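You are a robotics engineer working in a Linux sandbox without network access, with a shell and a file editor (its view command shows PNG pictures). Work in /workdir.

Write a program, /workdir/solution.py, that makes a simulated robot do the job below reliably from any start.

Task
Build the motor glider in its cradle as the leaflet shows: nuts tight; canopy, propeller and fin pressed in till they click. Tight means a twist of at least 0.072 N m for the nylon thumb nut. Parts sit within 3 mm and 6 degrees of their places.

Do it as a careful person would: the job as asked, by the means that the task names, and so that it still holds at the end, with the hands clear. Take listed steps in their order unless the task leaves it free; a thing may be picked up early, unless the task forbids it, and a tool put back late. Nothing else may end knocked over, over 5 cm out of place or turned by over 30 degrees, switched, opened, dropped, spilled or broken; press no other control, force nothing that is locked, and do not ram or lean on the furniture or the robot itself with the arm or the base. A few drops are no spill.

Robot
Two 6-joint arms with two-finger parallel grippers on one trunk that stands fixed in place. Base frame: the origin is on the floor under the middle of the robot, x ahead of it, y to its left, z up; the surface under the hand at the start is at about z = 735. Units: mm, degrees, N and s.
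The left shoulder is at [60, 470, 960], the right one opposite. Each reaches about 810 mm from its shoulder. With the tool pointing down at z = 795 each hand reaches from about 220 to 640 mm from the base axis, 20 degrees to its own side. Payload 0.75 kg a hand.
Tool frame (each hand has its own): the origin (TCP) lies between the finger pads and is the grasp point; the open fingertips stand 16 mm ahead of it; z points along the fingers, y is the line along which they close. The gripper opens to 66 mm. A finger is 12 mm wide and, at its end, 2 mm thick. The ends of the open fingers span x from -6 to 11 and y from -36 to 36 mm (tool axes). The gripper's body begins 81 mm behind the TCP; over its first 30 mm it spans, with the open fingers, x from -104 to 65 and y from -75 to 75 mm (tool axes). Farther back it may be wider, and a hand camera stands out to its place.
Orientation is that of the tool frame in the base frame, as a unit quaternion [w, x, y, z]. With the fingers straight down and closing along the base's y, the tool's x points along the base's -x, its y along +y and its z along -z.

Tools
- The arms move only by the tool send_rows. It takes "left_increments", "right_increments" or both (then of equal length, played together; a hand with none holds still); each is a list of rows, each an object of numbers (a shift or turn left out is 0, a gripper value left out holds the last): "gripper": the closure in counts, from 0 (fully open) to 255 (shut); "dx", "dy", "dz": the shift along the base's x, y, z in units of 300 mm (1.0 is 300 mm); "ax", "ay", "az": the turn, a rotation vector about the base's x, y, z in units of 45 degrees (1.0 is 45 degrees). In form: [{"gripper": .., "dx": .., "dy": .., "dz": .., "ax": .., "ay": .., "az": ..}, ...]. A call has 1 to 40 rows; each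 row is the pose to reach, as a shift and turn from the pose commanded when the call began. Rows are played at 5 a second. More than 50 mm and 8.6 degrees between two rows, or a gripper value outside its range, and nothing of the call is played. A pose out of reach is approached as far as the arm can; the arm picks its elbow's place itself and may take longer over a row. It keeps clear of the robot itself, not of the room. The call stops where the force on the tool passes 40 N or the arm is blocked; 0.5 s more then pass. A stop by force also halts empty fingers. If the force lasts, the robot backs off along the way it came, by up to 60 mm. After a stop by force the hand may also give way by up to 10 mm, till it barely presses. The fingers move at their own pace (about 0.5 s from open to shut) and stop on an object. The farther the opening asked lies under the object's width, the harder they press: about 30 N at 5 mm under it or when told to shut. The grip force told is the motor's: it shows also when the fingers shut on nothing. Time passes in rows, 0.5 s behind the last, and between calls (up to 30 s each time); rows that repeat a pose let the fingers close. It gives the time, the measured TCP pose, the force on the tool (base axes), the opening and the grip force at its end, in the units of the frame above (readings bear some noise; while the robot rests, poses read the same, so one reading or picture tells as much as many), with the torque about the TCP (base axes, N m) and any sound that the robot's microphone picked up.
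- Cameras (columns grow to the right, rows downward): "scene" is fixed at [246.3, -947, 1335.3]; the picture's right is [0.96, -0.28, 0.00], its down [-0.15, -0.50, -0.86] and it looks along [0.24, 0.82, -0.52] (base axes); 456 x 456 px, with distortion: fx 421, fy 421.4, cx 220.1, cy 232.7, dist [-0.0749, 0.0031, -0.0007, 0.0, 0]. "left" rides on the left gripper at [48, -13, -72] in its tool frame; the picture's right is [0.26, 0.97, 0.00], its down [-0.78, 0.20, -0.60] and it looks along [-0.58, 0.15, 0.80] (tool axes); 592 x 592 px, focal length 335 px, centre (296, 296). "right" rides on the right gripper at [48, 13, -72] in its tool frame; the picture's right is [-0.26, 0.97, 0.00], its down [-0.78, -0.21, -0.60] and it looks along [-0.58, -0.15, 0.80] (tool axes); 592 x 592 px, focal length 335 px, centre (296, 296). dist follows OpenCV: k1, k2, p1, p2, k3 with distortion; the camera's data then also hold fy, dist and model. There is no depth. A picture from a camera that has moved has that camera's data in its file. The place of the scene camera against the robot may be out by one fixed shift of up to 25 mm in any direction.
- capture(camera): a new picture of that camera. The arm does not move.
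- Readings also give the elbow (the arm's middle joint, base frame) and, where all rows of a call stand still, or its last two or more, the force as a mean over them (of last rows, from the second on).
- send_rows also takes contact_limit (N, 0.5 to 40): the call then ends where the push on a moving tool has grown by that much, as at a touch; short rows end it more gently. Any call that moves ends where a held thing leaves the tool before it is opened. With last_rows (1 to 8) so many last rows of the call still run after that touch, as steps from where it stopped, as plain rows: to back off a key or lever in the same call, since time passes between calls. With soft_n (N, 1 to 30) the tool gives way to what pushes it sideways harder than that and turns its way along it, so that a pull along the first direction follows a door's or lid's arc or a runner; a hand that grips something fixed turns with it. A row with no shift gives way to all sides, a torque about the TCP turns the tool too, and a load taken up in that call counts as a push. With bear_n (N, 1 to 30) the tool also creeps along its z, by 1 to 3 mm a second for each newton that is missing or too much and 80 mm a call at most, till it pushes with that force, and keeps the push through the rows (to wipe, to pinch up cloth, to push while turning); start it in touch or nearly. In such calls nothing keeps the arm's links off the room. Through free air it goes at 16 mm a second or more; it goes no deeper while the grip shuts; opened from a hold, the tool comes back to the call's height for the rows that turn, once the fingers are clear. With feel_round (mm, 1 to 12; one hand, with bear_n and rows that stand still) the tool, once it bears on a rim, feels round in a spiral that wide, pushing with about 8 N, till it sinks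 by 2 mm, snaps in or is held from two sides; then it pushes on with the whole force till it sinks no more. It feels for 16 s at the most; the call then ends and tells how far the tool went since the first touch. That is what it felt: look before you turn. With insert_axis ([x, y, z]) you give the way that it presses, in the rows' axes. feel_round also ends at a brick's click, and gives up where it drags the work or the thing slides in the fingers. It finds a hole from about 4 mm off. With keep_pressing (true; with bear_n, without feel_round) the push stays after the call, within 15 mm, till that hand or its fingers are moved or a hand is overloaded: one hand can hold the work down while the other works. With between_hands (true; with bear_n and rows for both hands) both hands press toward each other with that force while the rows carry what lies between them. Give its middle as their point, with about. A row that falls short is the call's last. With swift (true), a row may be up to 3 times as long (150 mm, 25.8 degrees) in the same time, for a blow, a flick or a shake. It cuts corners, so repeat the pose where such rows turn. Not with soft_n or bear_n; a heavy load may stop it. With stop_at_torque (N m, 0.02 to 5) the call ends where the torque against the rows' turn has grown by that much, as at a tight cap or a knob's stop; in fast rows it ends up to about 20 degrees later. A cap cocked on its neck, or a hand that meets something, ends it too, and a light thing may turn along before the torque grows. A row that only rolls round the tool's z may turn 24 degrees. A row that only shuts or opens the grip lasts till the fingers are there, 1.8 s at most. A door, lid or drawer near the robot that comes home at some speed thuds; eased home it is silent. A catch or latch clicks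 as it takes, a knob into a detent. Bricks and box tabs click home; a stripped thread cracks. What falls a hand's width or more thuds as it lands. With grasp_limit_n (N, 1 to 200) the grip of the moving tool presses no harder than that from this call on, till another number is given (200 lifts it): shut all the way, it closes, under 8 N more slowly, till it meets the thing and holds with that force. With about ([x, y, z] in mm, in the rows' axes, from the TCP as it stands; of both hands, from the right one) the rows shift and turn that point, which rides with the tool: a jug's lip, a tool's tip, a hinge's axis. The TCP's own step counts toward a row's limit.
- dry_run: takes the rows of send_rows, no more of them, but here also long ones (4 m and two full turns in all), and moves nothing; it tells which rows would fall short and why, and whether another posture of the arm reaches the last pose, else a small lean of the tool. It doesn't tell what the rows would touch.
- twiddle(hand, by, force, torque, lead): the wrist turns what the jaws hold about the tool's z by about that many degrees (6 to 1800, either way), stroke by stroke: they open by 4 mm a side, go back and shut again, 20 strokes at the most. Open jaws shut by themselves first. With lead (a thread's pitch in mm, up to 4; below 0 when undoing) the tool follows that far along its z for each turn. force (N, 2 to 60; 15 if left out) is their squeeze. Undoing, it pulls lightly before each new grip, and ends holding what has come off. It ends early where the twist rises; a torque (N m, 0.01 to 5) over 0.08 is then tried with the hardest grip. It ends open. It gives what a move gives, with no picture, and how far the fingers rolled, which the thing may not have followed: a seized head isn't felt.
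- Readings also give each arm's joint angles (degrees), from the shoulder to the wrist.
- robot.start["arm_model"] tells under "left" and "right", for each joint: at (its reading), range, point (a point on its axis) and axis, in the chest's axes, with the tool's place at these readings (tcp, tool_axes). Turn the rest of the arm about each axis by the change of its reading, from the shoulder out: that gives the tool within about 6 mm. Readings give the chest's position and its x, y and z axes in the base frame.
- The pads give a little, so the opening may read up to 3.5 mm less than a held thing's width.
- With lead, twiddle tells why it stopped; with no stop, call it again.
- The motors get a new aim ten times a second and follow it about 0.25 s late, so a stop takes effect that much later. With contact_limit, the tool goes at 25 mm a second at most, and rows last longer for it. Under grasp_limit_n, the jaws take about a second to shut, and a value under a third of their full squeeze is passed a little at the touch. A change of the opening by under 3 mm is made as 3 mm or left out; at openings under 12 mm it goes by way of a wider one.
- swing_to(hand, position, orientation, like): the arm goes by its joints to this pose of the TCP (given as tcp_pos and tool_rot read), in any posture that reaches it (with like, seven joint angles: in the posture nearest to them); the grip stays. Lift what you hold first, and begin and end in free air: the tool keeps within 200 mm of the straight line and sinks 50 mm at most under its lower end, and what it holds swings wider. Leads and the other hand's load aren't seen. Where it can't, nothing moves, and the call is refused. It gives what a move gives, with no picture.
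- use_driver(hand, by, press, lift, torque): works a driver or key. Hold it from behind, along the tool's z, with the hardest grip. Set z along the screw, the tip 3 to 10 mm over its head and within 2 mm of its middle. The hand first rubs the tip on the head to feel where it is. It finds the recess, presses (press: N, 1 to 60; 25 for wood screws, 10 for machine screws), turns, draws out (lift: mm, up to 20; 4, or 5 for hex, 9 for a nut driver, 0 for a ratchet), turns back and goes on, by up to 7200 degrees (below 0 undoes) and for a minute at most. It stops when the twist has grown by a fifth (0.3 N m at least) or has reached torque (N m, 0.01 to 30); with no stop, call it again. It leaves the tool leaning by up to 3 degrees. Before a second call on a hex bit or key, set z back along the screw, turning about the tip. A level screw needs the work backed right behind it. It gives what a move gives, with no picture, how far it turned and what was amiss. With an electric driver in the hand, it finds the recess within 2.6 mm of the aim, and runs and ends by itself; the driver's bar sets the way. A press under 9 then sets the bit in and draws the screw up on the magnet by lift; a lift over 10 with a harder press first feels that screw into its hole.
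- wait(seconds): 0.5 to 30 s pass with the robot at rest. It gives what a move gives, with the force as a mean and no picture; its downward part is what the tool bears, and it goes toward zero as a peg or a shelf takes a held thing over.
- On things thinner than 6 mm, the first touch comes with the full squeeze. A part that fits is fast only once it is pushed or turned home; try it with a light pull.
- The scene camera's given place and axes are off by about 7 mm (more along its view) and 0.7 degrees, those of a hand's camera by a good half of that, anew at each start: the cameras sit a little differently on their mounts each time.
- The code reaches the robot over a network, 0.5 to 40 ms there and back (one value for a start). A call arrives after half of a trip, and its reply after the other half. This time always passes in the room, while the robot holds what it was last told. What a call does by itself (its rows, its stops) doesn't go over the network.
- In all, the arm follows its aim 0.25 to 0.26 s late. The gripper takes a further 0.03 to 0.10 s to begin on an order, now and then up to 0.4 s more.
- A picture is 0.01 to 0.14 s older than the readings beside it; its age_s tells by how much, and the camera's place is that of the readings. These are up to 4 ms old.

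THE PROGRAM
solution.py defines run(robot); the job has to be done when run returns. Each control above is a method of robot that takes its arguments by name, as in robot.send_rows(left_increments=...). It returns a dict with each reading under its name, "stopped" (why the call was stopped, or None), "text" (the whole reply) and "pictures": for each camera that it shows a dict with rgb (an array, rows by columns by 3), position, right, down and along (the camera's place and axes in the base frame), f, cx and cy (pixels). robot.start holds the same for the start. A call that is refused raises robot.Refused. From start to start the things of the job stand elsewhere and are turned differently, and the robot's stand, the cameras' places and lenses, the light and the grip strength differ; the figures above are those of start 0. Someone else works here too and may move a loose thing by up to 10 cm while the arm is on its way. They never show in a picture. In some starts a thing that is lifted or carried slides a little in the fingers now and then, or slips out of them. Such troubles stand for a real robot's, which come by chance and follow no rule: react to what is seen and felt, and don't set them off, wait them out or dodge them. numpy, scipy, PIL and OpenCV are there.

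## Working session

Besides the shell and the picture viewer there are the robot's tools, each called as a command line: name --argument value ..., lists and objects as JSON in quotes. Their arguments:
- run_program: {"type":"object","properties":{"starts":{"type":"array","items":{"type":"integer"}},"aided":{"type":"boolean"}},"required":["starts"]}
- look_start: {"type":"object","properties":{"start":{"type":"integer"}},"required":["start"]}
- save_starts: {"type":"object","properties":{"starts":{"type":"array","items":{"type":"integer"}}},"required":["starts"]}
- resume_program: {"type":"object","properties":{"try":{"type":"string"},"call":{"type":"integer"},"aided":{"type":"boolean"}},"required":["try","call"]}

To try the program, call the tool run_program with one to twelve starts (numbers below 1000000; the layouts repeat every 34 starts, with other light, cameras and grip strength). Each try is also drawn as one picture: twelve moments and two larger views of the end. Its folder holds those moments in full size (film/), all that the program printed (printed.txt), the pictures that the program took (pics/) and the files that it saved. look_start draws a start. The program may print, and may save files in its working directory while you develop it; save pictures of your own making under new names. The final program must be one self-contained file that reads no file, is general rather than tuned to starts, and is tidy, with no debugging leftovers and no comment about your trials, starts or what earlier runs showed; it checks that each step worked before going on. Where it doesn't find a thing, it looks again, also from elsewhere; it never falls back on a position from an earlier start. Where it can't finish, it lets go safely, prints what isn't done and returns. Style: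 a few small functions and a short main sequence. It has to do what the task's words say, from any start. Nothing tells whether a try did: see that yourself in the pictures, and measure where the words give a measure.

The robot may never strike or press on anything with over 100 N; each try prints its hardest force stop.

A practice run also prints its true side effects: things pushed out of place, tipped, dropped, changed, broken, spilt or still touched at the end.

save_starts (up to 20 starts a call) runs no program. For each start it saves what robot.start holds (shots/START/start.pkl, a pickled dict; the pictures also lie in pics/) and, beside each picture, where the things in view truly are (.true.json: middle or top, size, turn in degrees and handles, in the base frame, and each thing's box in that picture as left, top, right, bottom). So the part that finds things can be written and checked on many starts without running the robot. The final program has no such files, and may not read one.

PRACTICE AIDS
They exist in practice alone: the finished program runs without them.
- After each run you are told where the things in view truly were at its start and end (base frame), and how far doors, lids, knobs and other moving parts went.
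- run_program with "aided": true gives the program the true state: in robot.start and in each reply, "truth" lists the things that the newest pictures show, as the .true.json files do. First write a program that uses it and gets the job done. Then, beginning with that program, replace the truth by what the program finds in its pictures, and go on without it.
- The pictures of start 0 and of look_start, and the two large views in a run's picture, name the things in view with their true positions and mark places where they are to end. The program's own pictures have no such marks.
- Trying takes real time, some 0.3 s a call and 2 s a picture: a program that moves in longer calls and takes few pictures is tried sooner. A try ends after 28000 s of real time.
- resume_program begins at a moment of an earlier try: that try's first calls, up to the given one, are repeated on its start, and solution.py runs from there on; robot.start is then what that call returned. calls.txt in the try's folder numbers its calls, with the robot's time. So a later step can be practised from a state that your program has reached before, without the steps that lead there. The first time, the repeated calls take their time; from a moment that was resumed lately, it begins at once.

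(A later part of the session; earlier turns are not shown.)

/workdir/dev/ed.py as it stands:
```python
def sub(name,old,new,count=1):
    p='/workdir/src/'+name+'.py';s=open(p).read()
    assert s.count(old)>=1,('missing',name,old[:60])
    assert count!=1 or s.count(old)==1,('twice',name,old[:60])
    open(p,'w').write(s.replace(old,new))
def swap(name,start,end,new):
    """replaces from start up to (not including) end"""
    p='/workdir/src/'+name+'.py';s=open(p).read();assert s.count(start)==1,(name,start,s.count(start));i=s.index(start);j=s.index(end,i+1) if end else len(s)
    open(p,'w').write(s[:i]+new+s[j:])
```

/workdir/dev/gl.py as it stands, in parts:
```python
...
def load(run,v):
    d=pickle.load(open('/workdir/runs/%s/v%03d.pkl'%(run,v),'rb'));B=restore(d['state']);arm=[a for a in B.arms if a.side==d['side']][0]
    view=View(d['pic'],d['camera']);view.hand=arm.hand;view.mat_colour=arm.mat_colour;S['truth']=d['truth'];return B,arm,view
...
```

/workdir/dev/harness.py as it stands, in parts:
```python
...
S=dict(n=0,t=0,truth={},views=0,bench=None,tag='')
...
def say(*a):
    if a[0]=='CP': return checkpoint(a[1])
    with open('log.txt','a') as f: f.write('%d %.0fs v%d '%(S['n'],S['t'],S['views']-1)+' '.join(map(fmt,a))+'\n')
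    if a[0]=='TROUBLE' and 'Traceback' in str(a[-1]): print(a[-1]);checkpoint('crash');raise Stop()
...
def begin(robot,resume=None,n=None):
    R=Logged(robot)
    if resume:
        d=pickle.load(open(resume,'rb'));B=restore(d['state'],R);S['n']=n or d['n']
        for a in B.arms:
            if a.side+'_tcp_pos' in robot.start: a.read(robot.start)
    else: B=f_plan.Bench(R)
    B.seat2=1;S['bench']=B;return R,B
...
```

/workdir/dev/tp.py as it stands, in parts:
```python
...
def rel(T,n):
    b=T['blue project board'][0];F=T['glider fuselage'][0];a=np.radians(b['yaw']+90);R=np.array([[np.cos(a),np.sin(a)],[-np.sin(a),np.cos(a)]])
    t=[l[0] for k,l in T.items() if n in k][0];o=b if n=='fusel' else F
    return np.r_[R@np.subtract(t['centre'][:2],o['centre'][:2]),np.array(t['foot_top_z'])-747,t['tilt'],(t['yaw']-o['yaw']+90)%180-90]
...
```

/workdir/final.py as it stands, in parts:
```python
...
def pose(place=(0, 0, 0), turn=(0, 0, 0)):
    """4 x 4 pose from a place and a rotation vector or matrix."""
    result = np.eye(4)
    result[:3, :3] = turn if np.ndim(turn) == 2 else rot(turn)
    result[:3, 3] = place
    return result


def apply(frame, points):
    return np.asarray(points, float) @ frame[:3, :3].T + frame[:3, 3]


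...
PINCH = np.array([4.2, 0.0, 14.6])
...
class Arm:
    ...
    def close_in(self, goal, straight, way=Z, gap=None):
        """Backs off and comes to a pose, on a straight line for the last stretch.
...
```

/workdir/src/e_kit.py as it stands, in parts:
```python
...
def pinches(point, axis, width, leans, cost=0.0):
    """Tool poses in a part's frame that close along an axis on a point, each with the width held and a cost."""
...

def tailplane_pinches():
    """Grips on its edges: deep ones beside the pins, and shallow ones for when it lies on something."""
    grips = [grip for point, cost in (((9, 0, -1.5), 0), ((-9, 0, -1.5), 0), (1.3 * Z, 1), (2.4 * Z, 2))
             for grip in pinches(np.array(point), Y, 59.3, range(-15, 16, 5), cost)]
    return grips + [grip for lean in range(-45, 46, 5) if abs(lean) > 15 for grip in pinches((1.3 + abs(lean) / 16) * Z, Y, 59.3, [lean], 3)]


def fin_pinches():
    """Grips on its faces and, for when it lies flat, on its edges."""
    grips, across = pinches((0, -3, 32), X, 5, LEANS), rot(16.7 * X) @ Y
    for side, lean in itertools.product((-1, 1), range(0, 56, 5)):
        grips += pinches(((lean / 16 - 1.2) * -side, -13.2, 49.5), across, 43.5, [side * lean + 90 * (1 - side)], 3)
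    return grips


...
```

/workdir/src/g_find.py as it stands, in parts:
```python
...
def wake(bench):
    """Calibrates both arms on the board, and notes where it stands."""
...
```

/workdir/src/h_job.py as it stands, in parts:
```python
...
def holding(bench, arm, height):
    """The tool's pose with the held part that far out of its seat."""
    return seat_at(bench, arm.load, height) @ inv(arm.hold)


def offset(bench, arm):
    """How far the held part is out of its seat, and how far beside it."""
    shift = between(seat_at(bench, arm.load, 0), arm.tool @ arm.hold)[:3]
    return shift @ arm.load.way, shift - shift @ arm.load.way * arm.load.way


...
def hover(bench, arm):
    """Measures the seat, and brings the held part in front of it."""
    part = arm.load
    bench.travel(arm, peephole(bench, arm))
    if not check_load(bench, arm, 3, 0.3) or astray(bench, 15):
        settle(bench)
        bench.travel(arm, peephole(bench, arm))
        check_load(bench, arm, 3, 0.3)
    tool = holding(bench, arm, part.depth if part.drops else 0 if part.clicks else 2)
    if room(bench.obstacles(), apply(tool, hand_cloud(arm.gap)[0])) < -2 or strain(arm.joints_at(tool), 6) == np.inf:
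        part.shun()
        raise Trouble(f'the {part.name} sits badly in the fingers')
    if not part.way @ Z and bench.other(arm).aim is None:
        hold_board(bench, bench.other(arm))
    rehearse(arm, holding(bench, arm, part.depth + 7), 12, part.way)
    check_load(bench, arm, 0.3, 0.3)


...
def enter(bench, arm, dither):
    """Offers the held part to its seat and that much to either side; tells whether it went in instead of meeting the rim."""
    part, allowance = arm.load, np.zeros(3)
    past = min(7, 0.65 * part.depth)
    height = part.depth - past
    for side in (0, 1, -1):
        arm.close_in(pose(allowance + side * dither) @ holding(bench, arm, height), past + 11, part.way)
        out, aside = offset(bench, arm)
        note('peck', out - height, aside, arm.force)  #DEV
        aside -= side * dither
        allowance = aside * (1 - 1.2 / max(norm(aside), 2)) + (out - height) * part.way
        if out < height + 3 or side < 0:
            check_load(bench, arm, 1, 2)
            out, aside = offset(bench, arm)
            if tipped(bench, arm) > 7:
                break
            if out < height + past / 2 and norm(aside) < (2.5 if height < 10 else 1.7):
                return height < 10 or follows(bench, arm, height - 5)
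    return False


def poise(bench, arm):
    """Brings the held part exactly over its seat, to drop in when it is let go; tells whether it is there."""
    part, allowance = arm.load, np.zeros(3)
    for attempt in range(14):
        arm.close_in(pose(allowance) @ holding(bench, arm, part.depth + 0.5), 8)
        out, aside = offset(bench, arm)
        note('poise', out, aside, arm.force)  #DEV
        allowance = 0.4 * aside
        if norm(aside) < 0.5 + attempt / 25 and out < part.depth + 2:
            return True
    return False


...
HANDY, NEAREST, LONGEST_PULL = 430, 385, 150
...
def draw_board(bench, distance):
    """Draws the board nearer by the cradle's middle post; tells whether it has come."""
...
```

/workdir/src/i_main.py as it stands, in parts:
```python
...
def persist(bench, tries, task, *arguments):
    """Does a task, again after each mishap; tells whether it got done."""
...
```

```bash
cd /workdir; sed -n 325,372p src/h_job.py; sed -n 1,290p src/g_find.py
```

```text
    arm.glide(pose(35 * Z) @ arm.tool)
    note('slid back', slid)  #DEV
    bench.fuselage = FUSELAGE_HOME


def settle(bench):
    """Looks how the glider lies in its cradle, and sets it straight."""
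    for arm in bench.free():
        if arm.aim is not None:
            withdraw(arm)
    for attempt in range(4):
        find_glider(bench)
        if not astray(bench, 2):
            return
        (roll_back if astray(bench, np.inf) else slide_back)(bench)
    raise Trouble('the glider does not lie straight in its cradle')


# ---------------------------------------------------------------- the board

HANDY, NEAREST, LONGEST_PULL = 430, 385, 150
MIDDLE_POST = [((-13, 0, 38), 20, 40)]
END_HOLDERS = [((-10, 379, 3), 20, 10), ((-13, 145, 38), 20, 40)], [((-25, -285, 3), 32, 10), ((96, -385, 3), 30, 20)]


def take_hold(bench, arm, handles):
    """Grips the first free one of some fixtures of the board, each a point with a width and a lean; tells whether it has."""
    for point, width, lean in handles:
        tool, (cloud, slack) = fingertip(np.array(point), lean), hand_cloud(width + 20)
        way = -tool[:3, 2]
        if room(bench.obstacles()[1:], apply(tool, cloud), slack) > 1:
            bench.travel(arm, pose(50 * way + 15 * Z) @ tool, width + 20)
            arm.look()
            rehearse(arm, pose(25 * way) @ tool, 12, way)
            arrive(arm, tool, 25, way)
            arm.grip(0)
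            note('handle', arm.side, arm.gap, arm.miss(tool, point))  #DEV
            if abs(arm.gap - width) < 4:
                return True
            arm.glide(pose(45 * way) @ arm.tool, width + 20)
    return False


def haul(bench, arms, stroke, force):
    """Slides the board with the hands that hold it, each giving that force along x, and finds it again."""
    starts, rows = [arm.tool for arm in arms], {}
    shares = (1 - np.cos(np.pi * np.clip(np.arange(-4, 36) / 28, 0, 1))) / 2
    efforts = np.interp(np.arange(40), (-1, 4, 32, 37), (0, force, force, 0))
from f_plan import *  #DEV


# ---------------------------------------------------------------- finding and measuring

CELLS = corners(np.arange(-225, 351, 25), np.arange(-550, 551, 25), [3])
SPACE = corners(np.arange(-230, 291, 8), np.arange(-520, 521, 8), (-4, 4, 12, 24, 38, 54, 70, 80, 92, 104))
OPEN_HAND = fingers(66)
SQUARES = 49.5 * np.array([0 * X, X, -X, Y, -Y])
Hint = collections.namedtuple('Hint', 'score frame sure part spot')


def screens(bench, arm, but=None):
    """What may hide a part from an arm's camera."""
    held = [] if arm.load in (None, but) else [(arm.load.shape, arm.tool @ arm.hold)]
    return bench.things(but) + [arm.hand] + held


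def looking_at(arm, target, distance, azimuth, elevation):
    """The tool's pose with its camera that far from a target, looking down on it."""
    turn = rot(azimuth * Z) @ rot((elevation + 127) * Y)
    return pose(target - distance * rot(azimuth * Z) @ rot(elevation * Y) @ X - turn @ arm.mount[:3, 3], turn)


def find_bearings(bench, arm, count):
    """Looks at the board from several sides until the arm knows where it stands, and on which of the grid's squares."""
    side, landmarks, votes = np.array([1, 1 if arm.side == 'left' else -1, 1]), bench.landmarks(), []
    for target, azimuth, elevation, gap in 2 * [((-20, 120, 0), -45, 60, 66), ((0, 300, 0), 15, 70, 30), ((20, 330, 0), -10, 50, 66),
                                                ((-60, 40, 0), -60, 70, 66), ((-80, 250, 0), -25, 75, 66)]:
        bench.travel(arm, looking_at(arm, side * target, 300, side[1] * azimuth, elevation), gap)
        picture = arm.capture()
        if len(arm.finger_views) < 5 or not arm.mounted:
            arm.find_fingers(picture)
        view = arm.look(picture, landmarks)
        if arm.located:
            votes.append([view.fit(landmarks, pose(shift), spread(1, 1, 0.1, 0.1, 0.1, 0.1), [arm.hand], (4, 2))[2] for shift in SQUARES])
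            note('squares', votes[-1])  #DEV
        if len(votes) >= count:
            best, second = np.argsort(np.sum(votes, 0))[:-3:-1]
            if best == 0 and np.sum(votes, 0)[best] > np.sum(votes, 0)[second] + 30:
                return
            if best != 0:
                arm.board_moved(SQUARES[best], 0.1)
                votes = []
    raise Trouble('the board is not found')


def wake(bench):
    """Calibrates both arms on the board, and notes where it stands."""
    for arm in bench.arms:
        for gap in (30, 66):
            arm.grip(gap)
            picture = arm.capture()
            arm.find_fingers(picture)
        arm.look(picture, bench.landmarks())
    for arm in bench.arms:
        find_bearings(bench, arm, 3)
    bench.board_home = bench.board_place()


def in_sight(bench, view, tool, points):
    """Which points a hand's camera would see past the fingers, the stands and the glider."""
    pixels, away = view.project(points), norm(points - view.camera[:3, 3], axis=1)
    seen = view.inside(pixels, 35) & (away < 420)
    for shape, frame in bench.things()[:2] + [(OPEN_HAND, tool)]:
        seen[seen] = view.depths(pixels[seen], shape, frame).min(0) > away[seen] - 12
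    return seen


def outlooks(bench):
    """Poses from which a hand can look round, each with the cells that its camera has in plain sight."""
    result = []
    for arm, waist, far, lean, roll in itertools.product(bench.arms, range(-60, 61, 15), range(300, 651, 70), (-30, -10, 10), (-60, 0, 60)):
        tool = arm.ends(arm.errors)[0] @ pose(turn=waist * Z) @ pose((far, 0, -20), (180 - lean) * Y) @ pose(turn=roll * Z)
        if -170 < tool[0, 3] < 230 and abs(tool[1, 3]) < 470 and strain(arm.joints_at(tool)) < 2:
            result.append((arm, tool, in_sight(bench, View.planned(tool @ arm.mount), tool, CELLS)))
    return result


def overhang(points):
    """How far points lie beyond the board's edge."""
    return (np.abs(points[..., :2]) - BOARD_HALF).max(-1)


def propped(part, frame):
    """A part that lies level across the board's edge, tipped over it until it meets the table."""
    middle, points = apply(frame, part.shape.middle), apply(frame, part.shape.points)
    axis = np.argmax(np.abs(middle[:2]) - BOARD_HALF)
    out = np.sign(middle[axis]) * np.eye(3)[axis]
    beyond = (points[points[:, 2] < 3] @ out).max() - BOARD_HALF[axis]
    return moved(frame, np.r_[0, 0, 0, np.degrees(np.arcsin(BOARD_THICKNESS / max(beyond, 19))) * np.cross(Z, out)], BOARD_HALF[axis] * out)


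def ways_to_lie(bench, part, view, pixel):
    """Groups of frames in which a part could rest behind a pixel: on the board, the table, their edge or something else."""
    away = min(view.depths(pixel[None], *thing).min() for thing in bench.things(part)[1:])
    tops = [(view.camera[:3, 3] + away * view.rays(pixel[None])[0])[2]] if away < np.inf else []
    for level, rest in itertools.product([0, -BOARD_THICKNESS / 2, -BOARD_THICKNESS] + tops, part.rests):
        middle = view.on_level(pixel, level + apply(rest, part.shape.middle)[2])[0]
        frames = [pose((*middle[:2], level), turn * Z) @ rest for turn in range(0, 360, 15)]
        inmost = [overhang(apply(frame, part.shape.points)).min() for frame in frames]
        if level == -BOARD_THICKNESS:
            yield [frame for frame, reach in zip(frames, inmost) if reach > -6]
        elif level == -BOARD_THICKNESS / 2:
            frames = [propped(part, pose(-level * Z) @ frame) for frame, reach in zip(frames, inmost) if reach < 0 and overhang(middle) > -4]
            yield [frame for frame in frames if apply(frame, part.shape.points)[:, 2].min() < 1 - BOARD_THICKNESS]
        elif overhang(middle) < 5:
            yield frames


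def housed(part, frame):
    """Whether a part is in its holder, in which it may lean."""
    return part.home is not None and norm((frame - part.home)[:3, 3]) < 12 and frame[2, 2] > 0.9


def play(part, frame):
    """How far a resting part may be from where it is thought to be."""
    if housed(part, frame):
        return spread(3, 4, 1, 3, 5, 8)
    flat = min(angle(frame[2, :3], rest[2, :3]) for rest in part.rests) < 2 and apply(frame, part.shape.points)[:, 2].min() < 1.5
    return spread(4, 4, 0.2, 0.3, 0.3, 8) if flat else spread(4, 4, 1, 3, 3, 8)


def likelihood(part, frame):
    """A bonus for standing upright, or for having toppled away from the board."""
    middle = apply(frame, part.shape.middle)
    outward = unit(np.sign(middle[:2]) * np.maximum(np.abs(middle[:2]) - BOARD_HALF + 30, 0))
    steady = frame[2, 2] > 0.999 and overhang(middle) < -8
    return 0.04 * frame[2, 2] + 0.03 * frame[:2, 2] @ outward + (0.05 if part.upset else 0.15) * steady


def sightings(bench, arm, view, part):
    """The patches of a view that have a part's colour and about its size, each with where it lies."""
    tones, body, others = view.tones(), part.shape.solids[0], screens(bench, arm, part)
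    hidden, sides, pulled = view.cover(others), np.ptp(body.points, axis=0), bench.board_home[0] - bench.board_distance()
    built_in = [(other.shape, bench.fuselage @ other.seat) for other in bench.parts if other.done]
    blocked = view.cover([thing for thing in others + built_in if thing[0].solids[0].tint not in (None, PALE)]) if part.vivid else hidden
    for hull in view.patches(tones @ np.array(body.tint, 'f4'), blocked, 17 if part.name == 'servo' else 3):
        patch = Patch(hull, hidden)
        spot, colour = view.on_level(patch.centre, 8)[0], np.median(tones[tuple((np.argwhere(patch.mask) + patch.corner[::-1]).T)], 0)
        area = patch.mask.sum() * (apply(inv(view.camera), spot)[2] / view.focal) ** 2 / sides.prod()
        on_table = overhang(spot) < 12 or (-185 < spot[0] - pulled < 310 and abs(spot[1]) < 600)
        if on_table and 0.25 / sides.max() < area < 3 * norm(1 / sides) and has_hue(colour, part.colour):
            yield patch, spot


def recognise(bench, arm, view, part, patch, earlier=()):
    """How well a patch is explained by a part, in this view and earlier ones; the best frame for it; and whether that is certain."""
    body, others, found = part.shape.solids[0], screens(bench, arm, part), [(0, None, False)]

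    def aligned(frame):
        for _ in range(2):
            overlap, _, off = patch.match(view.project(apply(frame, body.points)))
            frame = pose(np.subtract(*view.on_level(patch.centre - [off, 0 * off], apply(frame, body.middle)[2]))) @ frame
        return overlap + likelihood(part, frame), frame

    tries = [entry for frames in ways_to_lie(bench, part, view, patch.centre)
             for entry in sorted(map(aligned, frames), key=lambda entry: -entry[0])[:4 // len(part.twins) or 1]]
    for _, guess in [entry for entry in sorted(tries, key=lambda entry: -entry[0])[:20] if entry[0] > 0.6]:
        middle = apply(guess, part.shape.middle)
        frame, _, agree, expected = view.fit(part.shape, guess, play(part, guess), others, (6, 3, 2), middle)
        overlap, shown, _ = patch.match(view.project(apply(frame, body.points)))
        if overlap > 0.6 and agree > max(9, 0.4 * expected) and room(bench.obstacles(part), apply(frame, part.cloud)) > -4:
            checks = [other.fit(part.shape, frame, spread(0.4, 0.4, 0.1, 0.1, 0.1, 0.5), bench.things(part) + [other.hand], (3, 2), middle)[2:]
                      for other in earlier if other.inside(other.project(middle), 0) and angle(middle - other.camera[:3, 3], middle - view.camera[:3, 3]) > 10]
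            agreed, checked = np.sum([(0, 0)] + checks, 0)
            share, near = (agree + agreed) / (expected + checked + 5), norm(middle - view.camera[:3, 3]) < 150 + 2 * body.radius
            sure = shown > 0.75 and overlap > 0.65 and (agree > 0.7 * expected and near and not part.upset or share > 0.65 and agreed > 15)
            note('try', part.name, middle, frame[2, :3], overlap, shown, agree, expected, agreed, checked)  #DEV
            found.append((0.5 * overlap + share + likelihood(part, frame), frame, sure))
    return max(found, key=lambda entry: entry[0])


def evidence(bench, view, colour):
    """A map of a view: 1 where it shows a colour, -1 where it doesn't, and 0 where a known thing would show it anyway."""
    things = bench.things()
    if (colour, len(things)) not in view.evidence:
        known = [(part.coats, bench.fuselage @ part.seat if part.done else part.frame) for part in bench.parts if part.frame is not None]
        points = [apply(frame, coat[colour][:, :3]) for coat, frame in known + [(FUSELAGE_COATS, bench.fuselage)] if colour in coat]
        own = view.splat(np.vstack(points + [np.zeros((0, 3))]))
        shown = np.where(has_hue(view.tones(), colour), ~view.cover(things[:1]), -1)
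        view.evidence[colour, len(things)] = np.pad((shown * ~own)[6:-6, 6:-6], 6).astype('i1')
        view.backdrop = view.distances(things + [view.hand]).astype('f4')
    return view.evidence[colour, len(things)].astype('f4')


def can_lie(bench, part, frame):
    """Whether a part would rest on something at a frame, and not in it; over the deck it may reach into a pocket or cover things."""
    least = -14 if apply(frame, part.shape.middle)[2] > DECK - 1 else -4
    return least < room(bench.obstacles(part), apply(frame, part.cloud)) < 5


def ground_level(points):
    return np.where(overhang(points) > 0, -BOARD_THICKNESS, 0)


def colour_search(bench, part, views, places, guesses):
    """Tosses a part about at some places, and improves the best throws by chance until it covers its colours in the views.

    Gives those frames and the guesses, each with its rating.
    """
    random, centred, half = np.random.default_rng(len(views)), pose(-part.shape.middle), part.shape.high - part.shape.middle
    outline, levers = apply(centred, part.shape.points[::1 + len(part.shape.points) // 30]), np.sqrt(half @ half - half ** 2)
    layers = [(view, evidence(bench, view, colour), apply(centred, points[:60, :3]), points[:60, 3:])
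              for view in views for colour, points in part.coats.items()]

    def rate(frames, images):
        ends = apply_all(frames, outline)
        total = -np.maximum(ground_level(ends) - ends[..., 2], 0).max(1) / 40
        for (view, _, points, normals), image in zip(layers, images):
            sights = np.einsum('ij,ijk->ik', unit(frames[:, :3, 3] - view.camera[:3, 3]), frames[:, :3, :3])
            total += (view.lookup(image, apply_all(frames, points)) * np.abs(sights @ normals.T)).mean(1) * 2 / len(layers)
        return total

    count = 4000
    frames = poses(np.zeros(3), random.normal(0, 15, (count, 3))) @ poses(np.zeros(3), random.uniform(0, 360, (count, 1)) * Z)
    frames[:, :3, :3] = frames[:, :3, :3] @ random.choice(part.rests + 2 * part.rests[:1], count)[:, :3, :3]
    frames[:, :3, 3] = random.choice(places, count) - np.einsum('ijk,ik->ij', frames[:, :3, :3], random.choice(layers[0][2], count))
    for scale, kept in ((5, 60), (3, 30), (2, 12), (1, 6)):
        scale *= 0.6 + norm(half) / 80
        images = [cv2.GaussianBlur(layer[1], (0, 0), scale) for layer in layers]
        frames = frames[np.argsort(-rate(frames, images))[:kept]]
        for _ in range(10):
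            steps = random.normal(0, 2 * scale, (16 * kept, 6)) * random.uniform(0, 1, (16 * kept, 6)) ** 2
            steps[::16] = 0
            tries = np.repeat(frames, 16, 0) @ poses(steps[:, :3], np.degrees(steps[:, 3:] / levers))
            frames = tries[16 * np.arange(kept) + rate(tries, images).reshape(kept, 16).argmax(1)]
    frames = np.array([*frames, *(guess @ inv(centred) for guess in guesses)])
    return zip(rate(frames, images), frames @ centred)


def seat_near(bench, part, place):
    """The middle of a part in its seat if that is about under a place, else None."""
    middle = apply(bench.fuselage @ part.seat, part.shape.middle)
    return middle if place is not None and norm((place - middle)[:2]) < 45 else None


def wedged(bench, part):
    """Frames in which a part may stick in its seat: straight at some depth, or with one edge up."""
    seat, (width, length, _) = bench.fuselage @ part.seat, part.shape.high - part.shape.low
    tilts = [np.degrees(np.arcsin(np.clip(share * part.depth / side, -0.85, 0.85))) * axis
             for share in (-2, -1, 1, 2) for axis, side in ((X, length), (Y, width))]
    steps = [np.r_[share * (part.depth + part.thread) * part.way, 0, 0, 0] for share in (0, 0.5, 1)]
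    return [moved(seat, step, apply(seat, part.shape.middle)) for step in steps + [np.r_[0.4 * part.depth * part.way, tilt] for tilt in tilts]]


def hunt(bench, part, views, spot, reach):
    """Looks within about some reach of a spot for a part that may lie any way, also leaning on something, in several views at once."""
    seen = np.array([view.lookup(cv2.blur(evidence(bench, view, next(iter(part.coats))), (5, 5)), SPACE) for view in views])
    best = np.argsort(norm(SPACE - spot, axis=1) / reach - seen.sum(0) / np.sqrt(np.abs(seen).sum(0) + 1))[:int(len(part.cloud) ** 0.5)]
    views = [views[index] for index in np.argsort(-np.maximum(seen[:, best], 0).sum(1))[:5]]
    found = []
    for match, frame in colour_search(bench, part, views, SPACE[best], [] if seat_near(bench, part, spot) is None else wedged(bench, part)):
        middle, doubt, counts = apply(frame, part.shape.middle), spread(3, 3, 3, 5, 5, 5), {}
        for view, reaches in [(view, reaches) for reaches in ((8, 4, 2), (3, 2)) for view in views]:
            fit = view.fit(part.shape, frame, doubt + spread(*6 * [0.4]), bench.things(part) + [view.hand], reaches, middle)
            counts[view] = fit[2:]
            if fit[2] > 0.4 * fit[3]:
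                frame, doubt = fit[:2]
        eyes = [view.camera[:3, 3] - middle for view, (agree, expected) in counts.items() if agree > max(15, 0.55 * expected)]
        share = quality((0, 0, *np.sum(list(counts.values()), 0)))
        sure = share > 0.6 and max((angle(a, b) for a, b in itertools.combinations(eyes, 2)), default=0) > 15
        fair = match > -0.02 and can_lie(bench, part, frame)
        note('hunt', part.name, match, share, len(eyes), fair, apply(frame, part.shape.middle), frame[2, :3])  #DEV
        found.append(Hint((0.5 * match + share + 0.03 * frame[2, 2]) * fair, frame, sure and fair, part, middle))
    return max(found, key=lambda hint: hint.score)


def spot_parts(bench, arm, view, earlier, hints):
    """Looks in a view for the parts whose places are not known, the bigger ones first, and adds what it sees to the hints.

    Once a part is certain to be at a spot, the best reading of that spot tells how it lies.
    """
    passed = set()
    for part in sorted(bench.parts, key=lambda part: -np.prod(part.shape.high - part.shape.low)):
        if part.frame is not None or part.name in passed or (part.home is not None and measure(bench, arm, view, part, part.home, 0.8)):
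            continue
        found = [Hint(*recognise(bench, arm, view, part, patch, earlier), part, spot) for patch, spot in sightings(bench, arm, view, part)]
        hints += found
        [note('hint', part.name, hint.score, apply(hint.frame, part.shape.middle), hint.frame[2, :3], hint.sure) for hint in found if hint.score]  #DEV
        if sure := max((hint for hint in found if hint.sure), key=lambda hint: hint.score, default=None):
            same = [hint for hint in hints if hint.frame is not None and hint.part.name == part.name and norm(apply(hint.frame - sure.frame, part.shape.middle)) < 12]
            part.frame = max(same, key=lambda hint: hint.score + 0.05 * (hint is sure)).frame
            note('spotted', part.name, sure.score, apply(part.frame, part.shape.middle), part.frame[2, :3])  #DEV
        else:
            passed.add(part.name)


def vantage(bench, part, spot, earlier):
    """An arm and a pose for a close look at a spot, from another side than the earlier views."""
```

```bash
cd /workdir; sed -n 290,545p src/g_find.py; cat dev/x18.py dev/x14.py
```

```text
    """An arm and a pose for a close look at a spot, from another side than the earlier views."""
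    radius, choices = part.shape.solids[0].radius, []
    around = np.r_[ring(min(radius, 50) + 6, *spot, 8), 4 * [spot]]
    for arm, azimuth, elevation, more in itertools.product(bench.free(), range(-120, 121, 30), (45, 58, 72, 86, 100), (0, 50, 110)):
        tool = looking_at(arm, spot, 135 + 2 * min(radius, 80) + more, azimuth, elevation)
        fresh = min([25] + [angle(spot - view.camera[:3, 3], spot - apply(tool, arm.mount[:3, 3])) for view in earlier])
        choices.append((strain(arm.joints_at(tool)) + more / 25 + abs(elevation - 58) / 20 - fresh / 8, arm, tool))
    rated = []
    for cost, arm, tool in sorted(choices, key=lambda choice: choice[0])[:40]:
        if cost < np.inf and room(bench.obstacles(), apply(tool, hand_cloud(66)[0])) > 20 and apply(tool, PINCH)[2] > 50:
            view = View.planned(tool @ arm.mount)
            rated.append((cost + 0.7 * np.sum(~in_sight(bench, view, tool, around)), arm, tool))
    return min(rated, key=lambda choice: choice[0])[1:] if rated else None


def lettering(bench, view, part, frame):
    """How much more print a view shows on the upper half of a box's side than on the lower one."""
    half, eye = part.shape.high, apply(inv(frame), view.camera[:3, 3]) - part.shape.middle
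    face = apply(frame, corners([np.sign(eye[0]) * half[0]], np.arange(2.5 - half[1], half[1] - 2.4, 0.4), np.r_[4:9, 11:16] + 0.5))
    pixels, away = view.project(face), norm(face - view.camera[:3, 3], axis=1)
    seen = view.inside(pixels, 2) & np.all([view.depths(pixels, *thing).min(0) > away for thing in bench.things(part) + [view.hand]], 0)
    if seen.mean() < 0.98 or abs(unit(eye)[0]) < 0.3 or norm(eye) > 400:
        return 0
    shades = np.log(view.colours(pixels.reshape(-1, 10, 2)).sum(2) + 40)
    grain = np.abs(shades - cv2.blur(shades, (1, 9))).mean(0)
    return (grain[5:].mean() - grain[:5].mean()) / (grain.mean() + 0.004)


def read_label(bench, part, views):
    """Finds out which way up a box is, which its outline doesn't tell, from these views and more if need be."""
    for attempt in range(4):
        votes = np.array([sum(lettering(bench, view, part, frame) for view in views) for frame in part.frame @ part.flips])
        note('label', part.name, votes, part.frame[2, :3])  #DEV
        if votes.max() > 0.55 or attempt == 3 or not (place := vantage(bench, part, apply(part.frame, part.shape.middle), views)):
            break
        bench.travel(*place, 66)
        views.append(place[0].look())
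        measure(bench, place[0], views[-1], part, part.frame)
    if votes.max() > 0.4:
        frame = part.frame @ part.flips[votes.argmax()]
        part.frame = pose(np.subtract(*[apply(each, part.shape.points)[:, 2].min() for each in (part.frame, frame)]) * Z) @ frame


def follow_up(bench, part, views, hints, spot):
    """Hunts for a part that isn't seen lying in any plain way: at a spot just looked at, or anywhere once there are views enough."""
    if spot is None and len(views) < (2 if part.upset else 10):
        return
    hints.append(hunt(bench, part, views, *((0 * X if part.lost_at is None else part.lost_at, 400) if spot is None else (spot, 15))))
    if hints[-1].sure:
        part.frame = hints[-1].frame
        note('hunted', part.name, hints[-1].score, hints[-1].spot, part.frame[2, :3])  #DEV


def search(bench, wanted):
    """Looks round until these parts are found, first near where they were last, and takes a close look at whatever may be one."""
    hope, missing = np.where(overhang(CELLS) < 40, 1.0, 0.2), [part for part in wanted if part.frame is None]
    if not missing:
        return
    choices, views, hints, tried, surveys = outlooks(bench), [], [], [], 0
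    for part in missing:
        if part.lost_at is not None:
            hope += 20 * (norm((CELLS - part.lost_at)[:, :2], axis=1) < 120)
        if (spot := seat_near(bench, part, part.lost_at)) is not None:
            hints.append(Hint(2.2, None, False, part, spot))
    while missing := {part.name: part for part in wanted[::-1] if part.frame is None}:
        if len(views) >= 40:
            raise Trouble(f"not found: {', '.join(missing)}")
        lying = bench.things()[2:]
        rated = [(score - 0.6 * sum(name == part.name and norm(spot - old) < 30 for name, old in tried), part.name, spot)
                 for score, _, _, part, spot in hints if part.name in missing and (not lying or room(lying, spot[None]) > 3)]
        score, name, spot = max(rated, key=lambda hint: hint[0], default=(-1, None, None))
        if score > max(1.55 - 0.3 * surveys, 0.72):
            tried.append((name, spot))
            place, sought = vantage(bench, missing[name], spot, views), [missing[name]]
        else:
            hinted = sum(norm(CELLS - spot, axis=1) < 30 for _, _, spot in rated) > 0
            arm, tool, seen = choices.pop(np.argmax([hope * (1 + 5 * hinted) @ seen for _, _, seen in choices]))
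            place, sought, spot, hope, surveys = (arm, tool), missing.values(), None, hope * np.where(seen, 0.1, 1), surveys + 1
        if place:
            bench.travel(*place, 66)
            views.append(place[0].look())
            boxes = [part for part in bench.parts if part.frame is None and len(part.flips) > 1]
            spot_parts(bench, place[0], views[-1], views[:-1], hints)
            for part in sought:
                if part.frame is None:
                    follow_up(bench, part, views, hints, spot)
            for part in boxes:
                if part.frame is not None and not entered(bench, part):
                    read_label(bench, part, views)


def measure(bench, arm, view, part, guess, share=0.52):
    """Refines where a resting part is from a guess; tells whether that share of its outline is seen there."""
    middle, axis = (guess[:3, 3], guess[:3, 1]) if housed(part, guess) else (apply(guess, part.shape.middle), Z)
    others = screens(bench, arm, part)
    fits = [view.fit(part.shape, guess, play(part, guess), others, (12, 6, 3, 2), middle)]
    if quality(fits[0]) < 0.75:
        round_on_top = len(part.twins) > 2 and abs(guess[2, 2]) > 0.9
        turns = [turn * axis for turn in ([0] if round_on_top else range(-16, 17, 4))]
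        start = view.seek(part.shape, [moved(guess, np.r_[0, 0, 0, turn], middle) for turn in turns], corners(*2 * [np.arange(-12, 13, 1.5)], [0]))
        fits.append(view.fit(part.shape, start, play(part, guess), others, (6, 3, 2), middle))
    frame, _, agree, expected = max(fits, key=quality)
    note('measure', part.name, [fit[2:] for fit in fits], between(guess, frame, middle))  #DEV
    if agree > max(15, share * expected):
        part.frame = frame
        return True
    return False


def squashed(arm):
    """The shape of the held part; foam is narrower in the grip."""
    if not arm.load.foam:
        return arm.load.shape
    return arm.load.shape.at(np.diag([*(1 + (min((arm.gap + 1) / arm.width, 1) - 1) * arm.hold[1, :3].round() ** 2), 1]))


def measure_load(bench, arm, view, doubt, turns=((0, 0, 0),)):
    """Refines how a part sits in the fingers, in which it may have made one of some turns; searches farther where it has slipped."""
    tool, part, shape = arm.tool, arm.load, squashed(arm)
    pinch, others = apply(tool, PINCH), screens(bench, arm, part)
    guesses = [tool @ moved(arm.hold, np.r_[0, 0, 0, turn], PINCH) for turn in turns]
    fits = [max((view.fit(shape, guess, turned(doubt, tool), others, (10, 5, 3, 2), pinch) for guess in guesses), key=quality)]
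    arm.hold = inv(tool) @ (guesses[0] if len(turns) == 1 else fits[0][0])
    if quality(fits[0]) < 0.75:
        frames = [tool @ moved(arm.hold, np.r_[0, 0, 0, turn * Y], PINCH) for turn in range(-24, 25, 4)]
        start = view.seek(shape, frames, corners(np.arange(-9, 10, 1.5), [0], np.arange(-6, 10, 1.5)) @ tool[:3, :3].T)
        fits.append(view.fit(shape, start, turned(spread(2, 1, 2, 2, 4, 2), tool), others, (8, 5, 3, 2), pinch))
    frame, _, agree, expected = fits[-1] if quality(fits[-1]) > max(0.69, quality(fits[0]) + 0.15) and fits[-1][2] > fits[0][2] + 22 else fits[0]
    note('load', part.name, [fit[2:] for fit in fits], between(arm.hold, inv(tool) @ frame, PINCH))  #DEV
    if agree > max(12, 0.45 * expected):
        arm.hold = inv(tool) @ frame


def rolled(turn):
    """The fuselage's frame when it has rolled that far in its cradle."""
    return moved(FUSELAGE_HOME, (0, 0, abs(turn) / 10, 0, turn, 0), apply(FUSELAGE_HOME, 54 * Z))


def beside_glider(bench, arm):
    return [thing for thing in screens(bench, arm) if thing[0] is not bench.glider]


def measure_glider(bench, arm, view, point, slid, sunk):
    """Refines where the glider lies: it slides along its cradle, gives under a push and may roll. Gives the share of it that is seen."""
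    others, shifts = beside_glider(bench, arm), np.arange(-12, 12.1, 0.5)
    guess, doubt = moved(FUSELAGE_HOME, bench.fuselage[1, 3] * Y), spread(0.7, 0.6, sunk, sunk / 4, 0.7, 0.2)

    def oddness(shift):
        return np.minimum((shift / slid) ** 2, 10)

    shift = shifts[np.argmax(view.slide(bench.glider, guess, others, shifts) - oddness(shifts))]
    fits = [view.fit(bench.glider, moved(guess, along * Y), doubt, others, (10, 5, 3, 2), point) for along in {0, shift * (abs(shift) > 1)}]
    grid = corners(np.arange(-3, 3.1), np.arange(-4, 20), np.arange(-2, 2.1)) if slid < 10 else corners((-2, 0, 2), np.arange(-52, 61), (0, 3, 6))
    for frames in ([moved(FUSELAGE_HOME, (0, 0, 0, 0, 0, turn)) for turn in (0, -1.5, 1.5)], [rolled(turn) for turn in (-20, -14, -8, 8, 14, 20)]):
        if max(map(quality, fits)) < 0.65:
            far = view.fit(bench.glider, view.seek(bench.glider, frames, grid), doubt + spread(1, 3, 1, 0.5, 2, 0.5), others, (6, 3, 2), point)
            fits += [far] if quality(far) > max(map(quality, fits)) + 0.15 else []
    frame, _, agree, expected = max(fits, key=lambda fit: fit[2] - oddness(fit[0][1, 3] - guess[1, 3]))
    note('glider', [fit[2:] for fit in fits], between(FUSELAGE_HOME, frame, point))  #DEV
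    if agree > max(20, 0.5 * expected):
        bench.fuselage = frame
    return (agree + 15) / (expected + 15)


def comes_along(bench, arm, shift):
    """Whether the glider is seen to have followed a shift of the hand."""
    view, doubt, pinch = arm.look(), spread(1, 2, 1.5, 2, 3, 2), apply(arm.tool, PINCH)
    stays, follows = [view.fit(bench.glider, pose(step) @ bench.fuselage, doubt, beside_glider(bench, arm), (10, 5, 3, 2), pinch)
                      for step in (0 * shift, shift)]
    note('along', shift, stays[2:], follows[2:], between(bench.fuselage, follows[0], pinch))  #DEV
    return quality(follows) > max(quality(stays) + 0.15, 0.45) and between(bench.fuselage, follows[0], pinch)[:3] @ unit(shift) > 5


def find_board_again(bench, arm):
    """Makes sure with a free hand where the board stands, and passes that on to the other arm if it has moved."""
    bench.fuselage, other = FUSELAGE_HOME, bench.other(arm)
    arm.board_moved(0 * X)
    find_bearings(bench, arm, 1)
    shift = (arm.board - other.board)[:3, 3] * (1, 1, 0)
    if norm(shift) > 20:
        other.board_moved(shift, 0.3)


def find_glider(bench):
    """Looks for the glider with a free hand, also far from its place."""
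    arm = bench.free()[0]
    side = 1 if arm.side == 'left' else -1
    for attempt, (along, azimuth) in enumerate(((30, -45), (-20, -60), (90, -20))):
        target = apply(FUSELAGE_HOME, (0, side * along, DECK))
        bench.travel(arm, looking_at(arm, target, 250, side * azimuth, 62), 66)
        if measure_glider(bench, arm, arm.look(), target, 20, 0.3) > 0.5 and (attempt or abs(bench.fuselage[1, 3]) < 35):
            return
        if attempt == 0:
            find_board_again(bench, arm)
    raise Trouble('the glider is not found')


def measure_seated(bench, arm, part):
    """Measures a part that has been let go at its seat; tells whether it is seen there."""
    view, middle = arm.look(), apply(part.frame, part.shape.middle)
    measure_glider(bench, arm, view, middle, 1.5, 0.3)
    seat, others = bench.fuselage @ part.seat, screens(bench, arm, part)
    guesses = [part.frame] + [pose(height * part.way) @ seat for height in (0, part.depth / 2, part.depth)]
    snug = view.fit(part.shape, seat, spread(0.5, 0.5, 0.4, 1, 1, 1), others, (10, 5, 3, 2), middle)
    loose = max((view.fit(part.shape, guess, spread(2, 2, 2, 5, 5, 5), others, (12, 6, 3, 2), middle) for guess in guesses), key=quality)
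    odds = [quality(fit) - min(norm(apply(fit[0] - part.frame, part.shape.middle)), 10) / 70 for fit in (loose, snug)]
    frame, _, agree, expected = loose if odds[0] > odds[1] + 0.08 else snug
    note('seated', part.name, snug[2:], loose[2:], between(seat, frame, middle))  #DEV
    if agree > max(12, 0.55 * expected):
        part.frame = frame
        return True
    return False


def inspect(bench, part, arm=None):
    """Finds out how a part lies at its seat, from where the arm is or else from other sides."""
    spot, views = apply(part.frame, part.shape.middle), []
    if arm and measure_seated(bench, arm, part):
        return
    for attempt in range(2):
        if place := vantage(bench, part, spot, views):
            bench.travel(*place, 66)
            if measure_seated(bench, place[0], part):
                return
            views.append(View.planned(place[1] @ place[0].mount))
    part.lose(spot, True)
    raise Trouble(f'the {part.name} is not seen in its seat')


def misfit(bench, part):
    """How far a part is out of its seat, beside it and turned from it."""
    if part.frame is None:
        return np.full(3, np.inf)
    seat = bench.fuselage @ part.seat
    miss = min((between(seat, part.frame @ twin, apply(seat, part.shape.middle)) for twin in part.twins), key=lambda miss: norm(miss[3:]))
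    out = miss[:3] @ part.way
    return np.array([out, norm(miss[:3] - out * part.way), norm(miss[3:5] if len(part.twins) > 2 else miss[3:])])


def entered(bench, part):
    """Whether a part is at least part way in its seat."""
    limits = (part.thread + part.depth - 3, 5.5, 30) if part.thread else (max(part.depth - 3, 2), 2.5, 8)
    return part.fast or np.all(misfit(bench, part) < limits)


def is_flush(bench, part):
    return bool(np.all(misfit(bench, part) < ((1.5, 5.5, 30) if part.thread else (1.5, 2.2, 5))))


def is_home(bench, part):
    return part.clicked if part.clicks else is_flush(bench, part)
from harness import *
import i_main
from i_main import *
from tp import rel
def upset(B,shift):
    stud=np.array([0,STUDS[0],94.5]);arm,tool=handiest(B,apply(B.fuselage,stud))
    B.travel(arm,pose(30*Z)@tool,30);arm.look();rehearse(arm,pose(14*Z)@tool,12);arrive(arm,tool,14);arm.grip(0,8)
    arm.push(pose(shift)@arm.tool,1.5*unit(shift),apply(tool,PINCH),8);arm.relax();arm.grip(36);arm.glide(pose(35*Z)@arm.tool);arm.look()
    say('UPSET',shift,truth('fusel'))
def run(robot):
    R,B=begin(robot);S['limit']=620;k=start_no()%4
    try:
        wake(B);draw_board(B,HANDY)
        for i in (6,7,8):
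            p=B.parts[i]
            if i==8 and k<2:
                upset(B,np.array([(13.,0,0),(-13.,12,0)][k]))
            for t in range(2):
                if persist(B,1,install,p): break
            say('RESULT',p.name,p.done,rel(S['truth'],p.name[:4]))
            if not p.done: break
        if k>=2: upset(B,np.array([(0,22.,0),(14.,0,0)][k-2]))
        persist(B,1,settle);say('RESULT settle',B.fuselage[:3,3],truth('fusel'))
    except (Stop,Trouble) as e: say('STOPPED',e)
from harness import *
import i_main
def run(robot):
    R,B=begin(robot);S['limit']=1700;t0=time.time()
    i_main.Bench=lambda robot:B
    try: i_main.run(R)
    except Stop: say('STOPPED');print('STOPPED', [p.name for p in B.parts if not p.done])
    print('cpu %.0f real %.0f sim %.0f'%(time.process_time(),time.time()-t0,S['t']))
```

```bash
cd /workdir/dev; cat tp.py | head -30; cat harness.py; grep -h "RESULT\|poise\|seated" ../runs/053_start274/log.txt | head -30
```

```text
"""tp.py runglob: tailplane drops"""
import pickle,sys,glob,re,numpy as np
np.set_printoptions(precision=1,suppress=True,linewidth=200)
def rel(T,n):
    b=T['blue project board'][0];F=T['glider fuselage'][0];a=np.radians(b['yaw']+90);R=np.array([[np.cos(a),np.sin(a)],[-np.sin(a),np.cos(a)]])
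    t=[l[0] for k,l in T.items() if n in k][0];o=b if n=='fusel' else F
    return np.r_[R@np.subtract(t['centre'][:2],o['centre'][:2]),np.array(t['foot_top_z'])-747,t['tilt'],(t['yaw']-o['yaw']+90)%180-90]
if __name__=='__main__':
  for d in sorted(glob.glob('/workdir/runs/'+sys.argv[1]+'*')):
    L=open(d+'/log.txt').read().split('\n')
    for i,l in enumerate(L):
        if 'seated tailplane' in l:
            p=[m for m in L[max(i-8,0):i] if ' poise ' in m]
            if p:
                v=int(l.split()[2][1:]);D=pickle.load(open(d+'/v%03d.pkl'%v,'rb'));g=[m for m in L[:i] if 'gripped' in m][-1].split()[4]
                print(d[-8:],'v',v,'gap',g,' '.join(p[-1].split()[4:9]),'fus true',rel(D['truth'],'fusel')[:2],'est',D['state']['fuselage'][:2,3],'tail',rel(D['truth'],'tailpl'))
import sys,os,pickle,time,re
sys.path[:0]=['/workdir/src','/workdir/dev']
import numpy as np
np.set_printoptions(precision=2,suppress=True,linewidth=200)
import a_geom,d_arm,f_plan
from a_geom import *
S=dict(n=0,t=0,truth={},views=0,bench=None,tag='')
def fmt(a): return '%.2f'%a if isinstance(a,(float,np.floating)) else re.sub(r'\s+',' ',str(a))
def say(*a):
    if a[0]=='CP': return checkpoint(a[1])
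    with open('log.txt','a') as f: f.write('%d %.0fs v%d '%(S['n'],S['t'],S['views']-1)+' '.join(map(fmt,a))+'\n')
    if a[0]=='TROUBLE' and 'Traceback' in str(a[-1]): print(a[-1]);checkpoint('crash');raise Stop()
a_geom.HOOKS[:]=[say]
class Stop(BaseException): pass
class Logged:
    def __init__(s,r): s.r=r;s.start=r.start;s.Refused=r.Refused;s.keep(r.start)
    def keep(s,r):
        for t in r.get('truth') or []:
            old=[u for u in S['truth'].get(t['name'],[]) if norm(np.subtract(u['centre'],t['centre']))>15]
            S['truth'][t['name']]=([t]+old)[:2 if 'nut' in t['name'] or 'servo' in t['name'] else 1]
    def __getattr__(s,name):
        def call(**k):
            if S['t']>S.get('limit',1e9) or os.path.exists('/workdir/STOP') or os.path.exists('STOP'): raise Stop()
            r=getattr(s.r,name)(**k);S['n']+=1;S['t']=r.get('time',S['t']);s.keep(r)
            extra={a:b for a,b in r.items() if not a.startswith(('left','right','chest','time','text','stopped','pictures','truth','stops so','taken'))}
            if r.get('stopped') or extra: say('!!',r.get('stopped') or '',extra)
            if name!='capture':
                with open('calls.pkl','ab') as f: pickle.dump((S['n'],name,k,{a:b for a,b in r.items() if a not in('pictures','truth')}),f)
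            return r
        return call
if not hasattr(d_arm.Arm,'look0'):
    d_arm.Arm.look0=d_arm.Arm.look
if not hasattr(d_arm.Arm,'calibrate0'): d_arm.Arm.calibrate0=d_arm.Arm.calibrate
def calibrate(self,camera,doubt):
    new=between(self.camera_at(self.errors),camera);self.calibrate0(camera,doubt);say('look',self.side[0],'new',new,'res',between(self.camera_at(self.errors),camera))
d_arm.Arm.calibrate=calibrate
def look(self,picture=None,landmarks=None):
    picture=picture or self.capture();v=self.look0(picture,landmarks);B=S['bench']
    if not self.located: say('look',self.side[0],'no grid')
    dump(B,'v%03d.pkl'%S['views'],dict(pic=picture,camera=v.camera,side=self.side,truth=dict(S['truth'])));S['views']+=1
    return v
d_arm.Arm.look=look
def state(B):
    return dict(fuselage=B.fuselage,parts=[{k:v for k,v in p.__dict__.items() if k in('frame','done','seat','lost_at','source','clicked','stuck','upset','tries','fast')} for p in B.parts],
      arms=[{k:(B.parts.index(v) if k=='load' and v is not None else v) for k,v in a.__dict__.items() if k not in('robot','finger_views')} for a in B.arms],extra={k:v for k,v in B.__dict__.items() if k not in('arms','parts','fuselage','robot','glider')})
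def dump(B,name,more={}):
    pickle.dump(dict(state=state(B),n=S['n'],**more),open(name,'wb'))
def restore(st,robot=None):
    B=f_plan.Bench.__new__(f_plan.Bench);B.parts=f_plan.kit();B.fuselage=st['fuselage'];B.upset=False;B.arms=[];B.sounds={};B.__dict__.update(st.get('extra',{}))
    for p,d in zip(B.parts,st['parts']): p.__dict__.update({k:v for k,v in d.items() if k!='seat' or 'seat2' in st.get('extra',{})})
    for d in st['arms']:
        a=d_arm.Arm.__new__(d_arm.Arm);a.aim=None;a.mounted=True;a.finger_views=5*[0];a.__dict__.update(d);a.sounds=B.sounds;a.robot=robot
        if a.load is not None: a.load=B.parts[a.load]
        if len(a.errors)==18:
            a.errors=np.r_[a.errors,np.zeros(6)];P=np.zeros((24,24));P[:18,:18]=a.error_doubt*4;P[18:,18:]=d_arm.SCATTER;a.error_doubt=P;a.looked_from=a.joints;a.ready=a.located=True
        B.arms.append(a)
    B.robot=robot;B.glider=f_plan.assembled([p for p in B.parts if p.done])
    return B
def checkpoint(name): say('CHECKPOINT',name,S['n']);dump(S['bench'],'cp_%s.pkl'%name)
def begin(robot,resume=None,n=None):
    R=Logged(robot)
    if resume:
        d=pickle.load(open(resume,'rb'));B=restore(d['state'],R);S['n']=n or d['n']
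        for a in B.arms:
            if a.side+'_tcp_pos' in robot.start: a.read(robot.start)
    else: B=f_plan.Bench(R)
    B.seat2=1;S['bench']=B;return R,B
def board():
    t=S['truth']['blue project board'][0];return pose((*t['centre'][:2],747),(0,0,(t['yaw']+180)%180-90))
def from_truth(B,only=None):
    b=inv(board())
    for name in('battery','receiver','servo','canopy','nut'):
        P=[p for p in B.parts if p.name==name and not p.done and (only is None or p is only)];T=[t for n,l in S['truth'].items() if name in n for t in l if t['centre'][2]<790]
        for p,t in zip(P,T): p.frame=b@pose((*t['centre'][:2],t['foot_top_z'][0]),(0,0,t['yaw']+90))
def truth(name):
    b=inv(board());return [(apply(b,t['centre']),t['yaw']+90+heading(b),t['tilt'],np.array(t['foot_top_z'])-747) for n,l in S['truth'].items() if name in n for t in l]
def start_no(): return int(os.getcwd().split('start')[-1])
54 106s v16 poise 5.12 [-0.7 -0.6 0. ] [-1.9 -1.5 2.3]
55 109s v16 poise 4.74 [ 0.6 -0.2 0. ] [-1.7 -1.2 2.3]
56 111s v16 poise 4.11 [-0.9 -0.7 0. ] [-2.4 -2.8 2.8]
57 114s v16 poise 4.33 [0.2 0.5 0. ] [-2.9 -1.4 2.6]
61 120s v17 seated tailplane (315, 338) (315, 338) [ 0.6 -0. -0.2 -0. 0.2 0. ]
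61 120s v17 RESULT tailplane True [ -25.3 -131.6 0. 26. 0. 66. ]
85 171s v23 RESULT fin True [ 0.9 -175. 53. 137. 0. -1. ]
110 213s v31 seated wing (120, 151) (122, 152) [-0.2 -1. -0.1 0.6 0.1 0.7]
110 213s v31 RESULT wing True [ -0.4 32. 80. 100. 0. 1. ]
137 269s v36 RESULT settle [13.1 -1.1 0.6] [(array([14.9, -4.3, 68. ]), np.float64(-1.0), 0, array([ 36., 100.]))]
```

```bash
cd /workdir; cp -r src src_bak13; cd dev; cat > e1.py <<'EOF'
from ed import *
swap('e_kit.py','def tailplane_pinches','def fin_pinches','''def tailplane_pinches():
    """Grips on its edges: deep ones for its holder, and shallow ones for when it lies on something."""
    grips = [grip for height, cost in ((-1, 0), (1.3, 1), (2.4, 2)) for grip in pinches(height * Z, Y, 59.3, range(-15, 16, 5), cost)]
    return grips + [grip for lean in range(-45, 46, 5) if abs(lean) > 15 for grip in pinches((1.3 + abs(lean) / 16) * Z, Y, 59.3, [lean], 3)]


''')
sub('h_job.py','''def offset(bench, arm):''','''def drop_height(arm):
    """From how far over its seat the held part is let go, for it and the fingertips to clear the pins."""
    return arm.load.depth + 0.5 + max(-apply(inv(arm.hold), PINCH)[2], 0)


def offset(bench, arm):''')
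sub('h_job.py','tool = holding(bench, arm, part.depth if part.drops else 0 if part.clicks else 2)','tool = holding(bench, arm, drop_height(arm) if part.drops else 0 if part.clicks else 2)')
sub('h_job.py','''    part, allowance = arm.load, np.zeros(3)
    for attempt in range(14):
        arm.close_in(pose(allowance) @ holding(bench, arm, part.depth + 0.5), 8)''','''    height, allowance = drop_height(arm), np.zeros(3)
    for attempt in range(14):
        arm.close_in(pose(allowance) @ holding(bench, arm, height), 8)''')
sub('h_job.py','and out < part.depth + 2:','and out < height + 1.5:')
EOF
cat ed.py; python e1.py; cat > x19.py <<'EOF'
from harness import *
import i_main
from i_main import *
from tp import rel
def run(robot):
    R,B=begin(robot);S['limit']=330
    try:
        wake(B);draw_board(B,HANDY)
        p=B.parts[6]
        for t in range(2):
            if persist(B,1,install,p): break
        say('RESULT',p.name,p.done,t,rel(S['truth'],'tailpl'))
    except (Stop,Trouble) as e: say('STOPPED',e)
EOF
cd ..; sed -i 's/from x[0-9]* import/from x19 import/' solution.py; sed -n '/def tailplane_pinches/,/def fin_pinches/p' src/e_kit.py; python dev/build.py; python dev/names.py
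```

```text
def sub(name,old,new,count=1):
    p='/workdir/src/'+name+'.py';s=open(p).read()
    assert s.count(old)>=1,('missing',name,old[:60])
    assert count!=1 or s.count(old)==1,('twice',name,old[:60])
    open(p,'w').write(s.replace(old,new))
def swap(name,start,end,new):
    """replaces from start up to (not including) end"""
    p='/workdir/src/'+name+'.py';s=open(p).read();assert s.count(start)==1,(name,start,s.count(start));i=s.index(start);j=s.index(end,i+1) if end else len(s)
    open(p,'w').write(s[:i]+new+s[j:])
def tailplane_pinches():
    """Grips on its edges: deep ones beside the pins, and shallow ones for when it lies on something."""
    grips = [grip for point, cost in (((9, 0, -1.5), 0), ((-9, 0, -1.5), 0), (1.3 * Z, 1), (2.4 * Z, 2))
             for grip in pinches(np.array(point), Y, 59.3, range(-15, 16, 5), cost)]
    return grips + [grip for lean in range(-45, 46, 5) if abs(lean) > 15 for grip in pinches((1.3 + abs(lean) / 16) * Z, Y, 59.3, [lean], 3)]


def fin_pinches():
2487 lines
Traceback (most recent call last):
  File "/workdir/dev/e1.py", line 2, in <module>
    swap('e_kit.py','def tailplane_pinches','def fin_pinches','''def tailplane_pinches():
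    ~~~~^^^^^^^^^^^^^^^^^^^^^^^^^^^^^^^^^^^^^^^^^^^^^^^^^^^^^^^^^^^^^^^^^^^^^^^^^^^^^^^^^
        """Grips on its edges: deep ones for its holder, and shallow ones for when it lies on something."""
        ^^^^^^^^^^^^^^^^^^^^^^^^^^^^^^^^^^^^^^^^^^^^^^^^^^^^^^^^^^^^^^^^^^^^^^^^^^^^^^^^^^^^^^^^^^^^^^^^^^^
    ...<3 lines>...
    
    
    ''')
    ^^^^
  File "/workdir/dev/ed.py", line 8, in swap
    p='/workdir/src/'+name+'.py';s=open(p).read();assert s.count(start)==1,(name,start,s.count(start));i=s.index(start);j=s.index(end,i+1) if end else len(s)
                                   ~~~~^^^
FileNotFoundError: [Errno 2] No such file or directory: '/workdir/src/e_kit.py.py'
```

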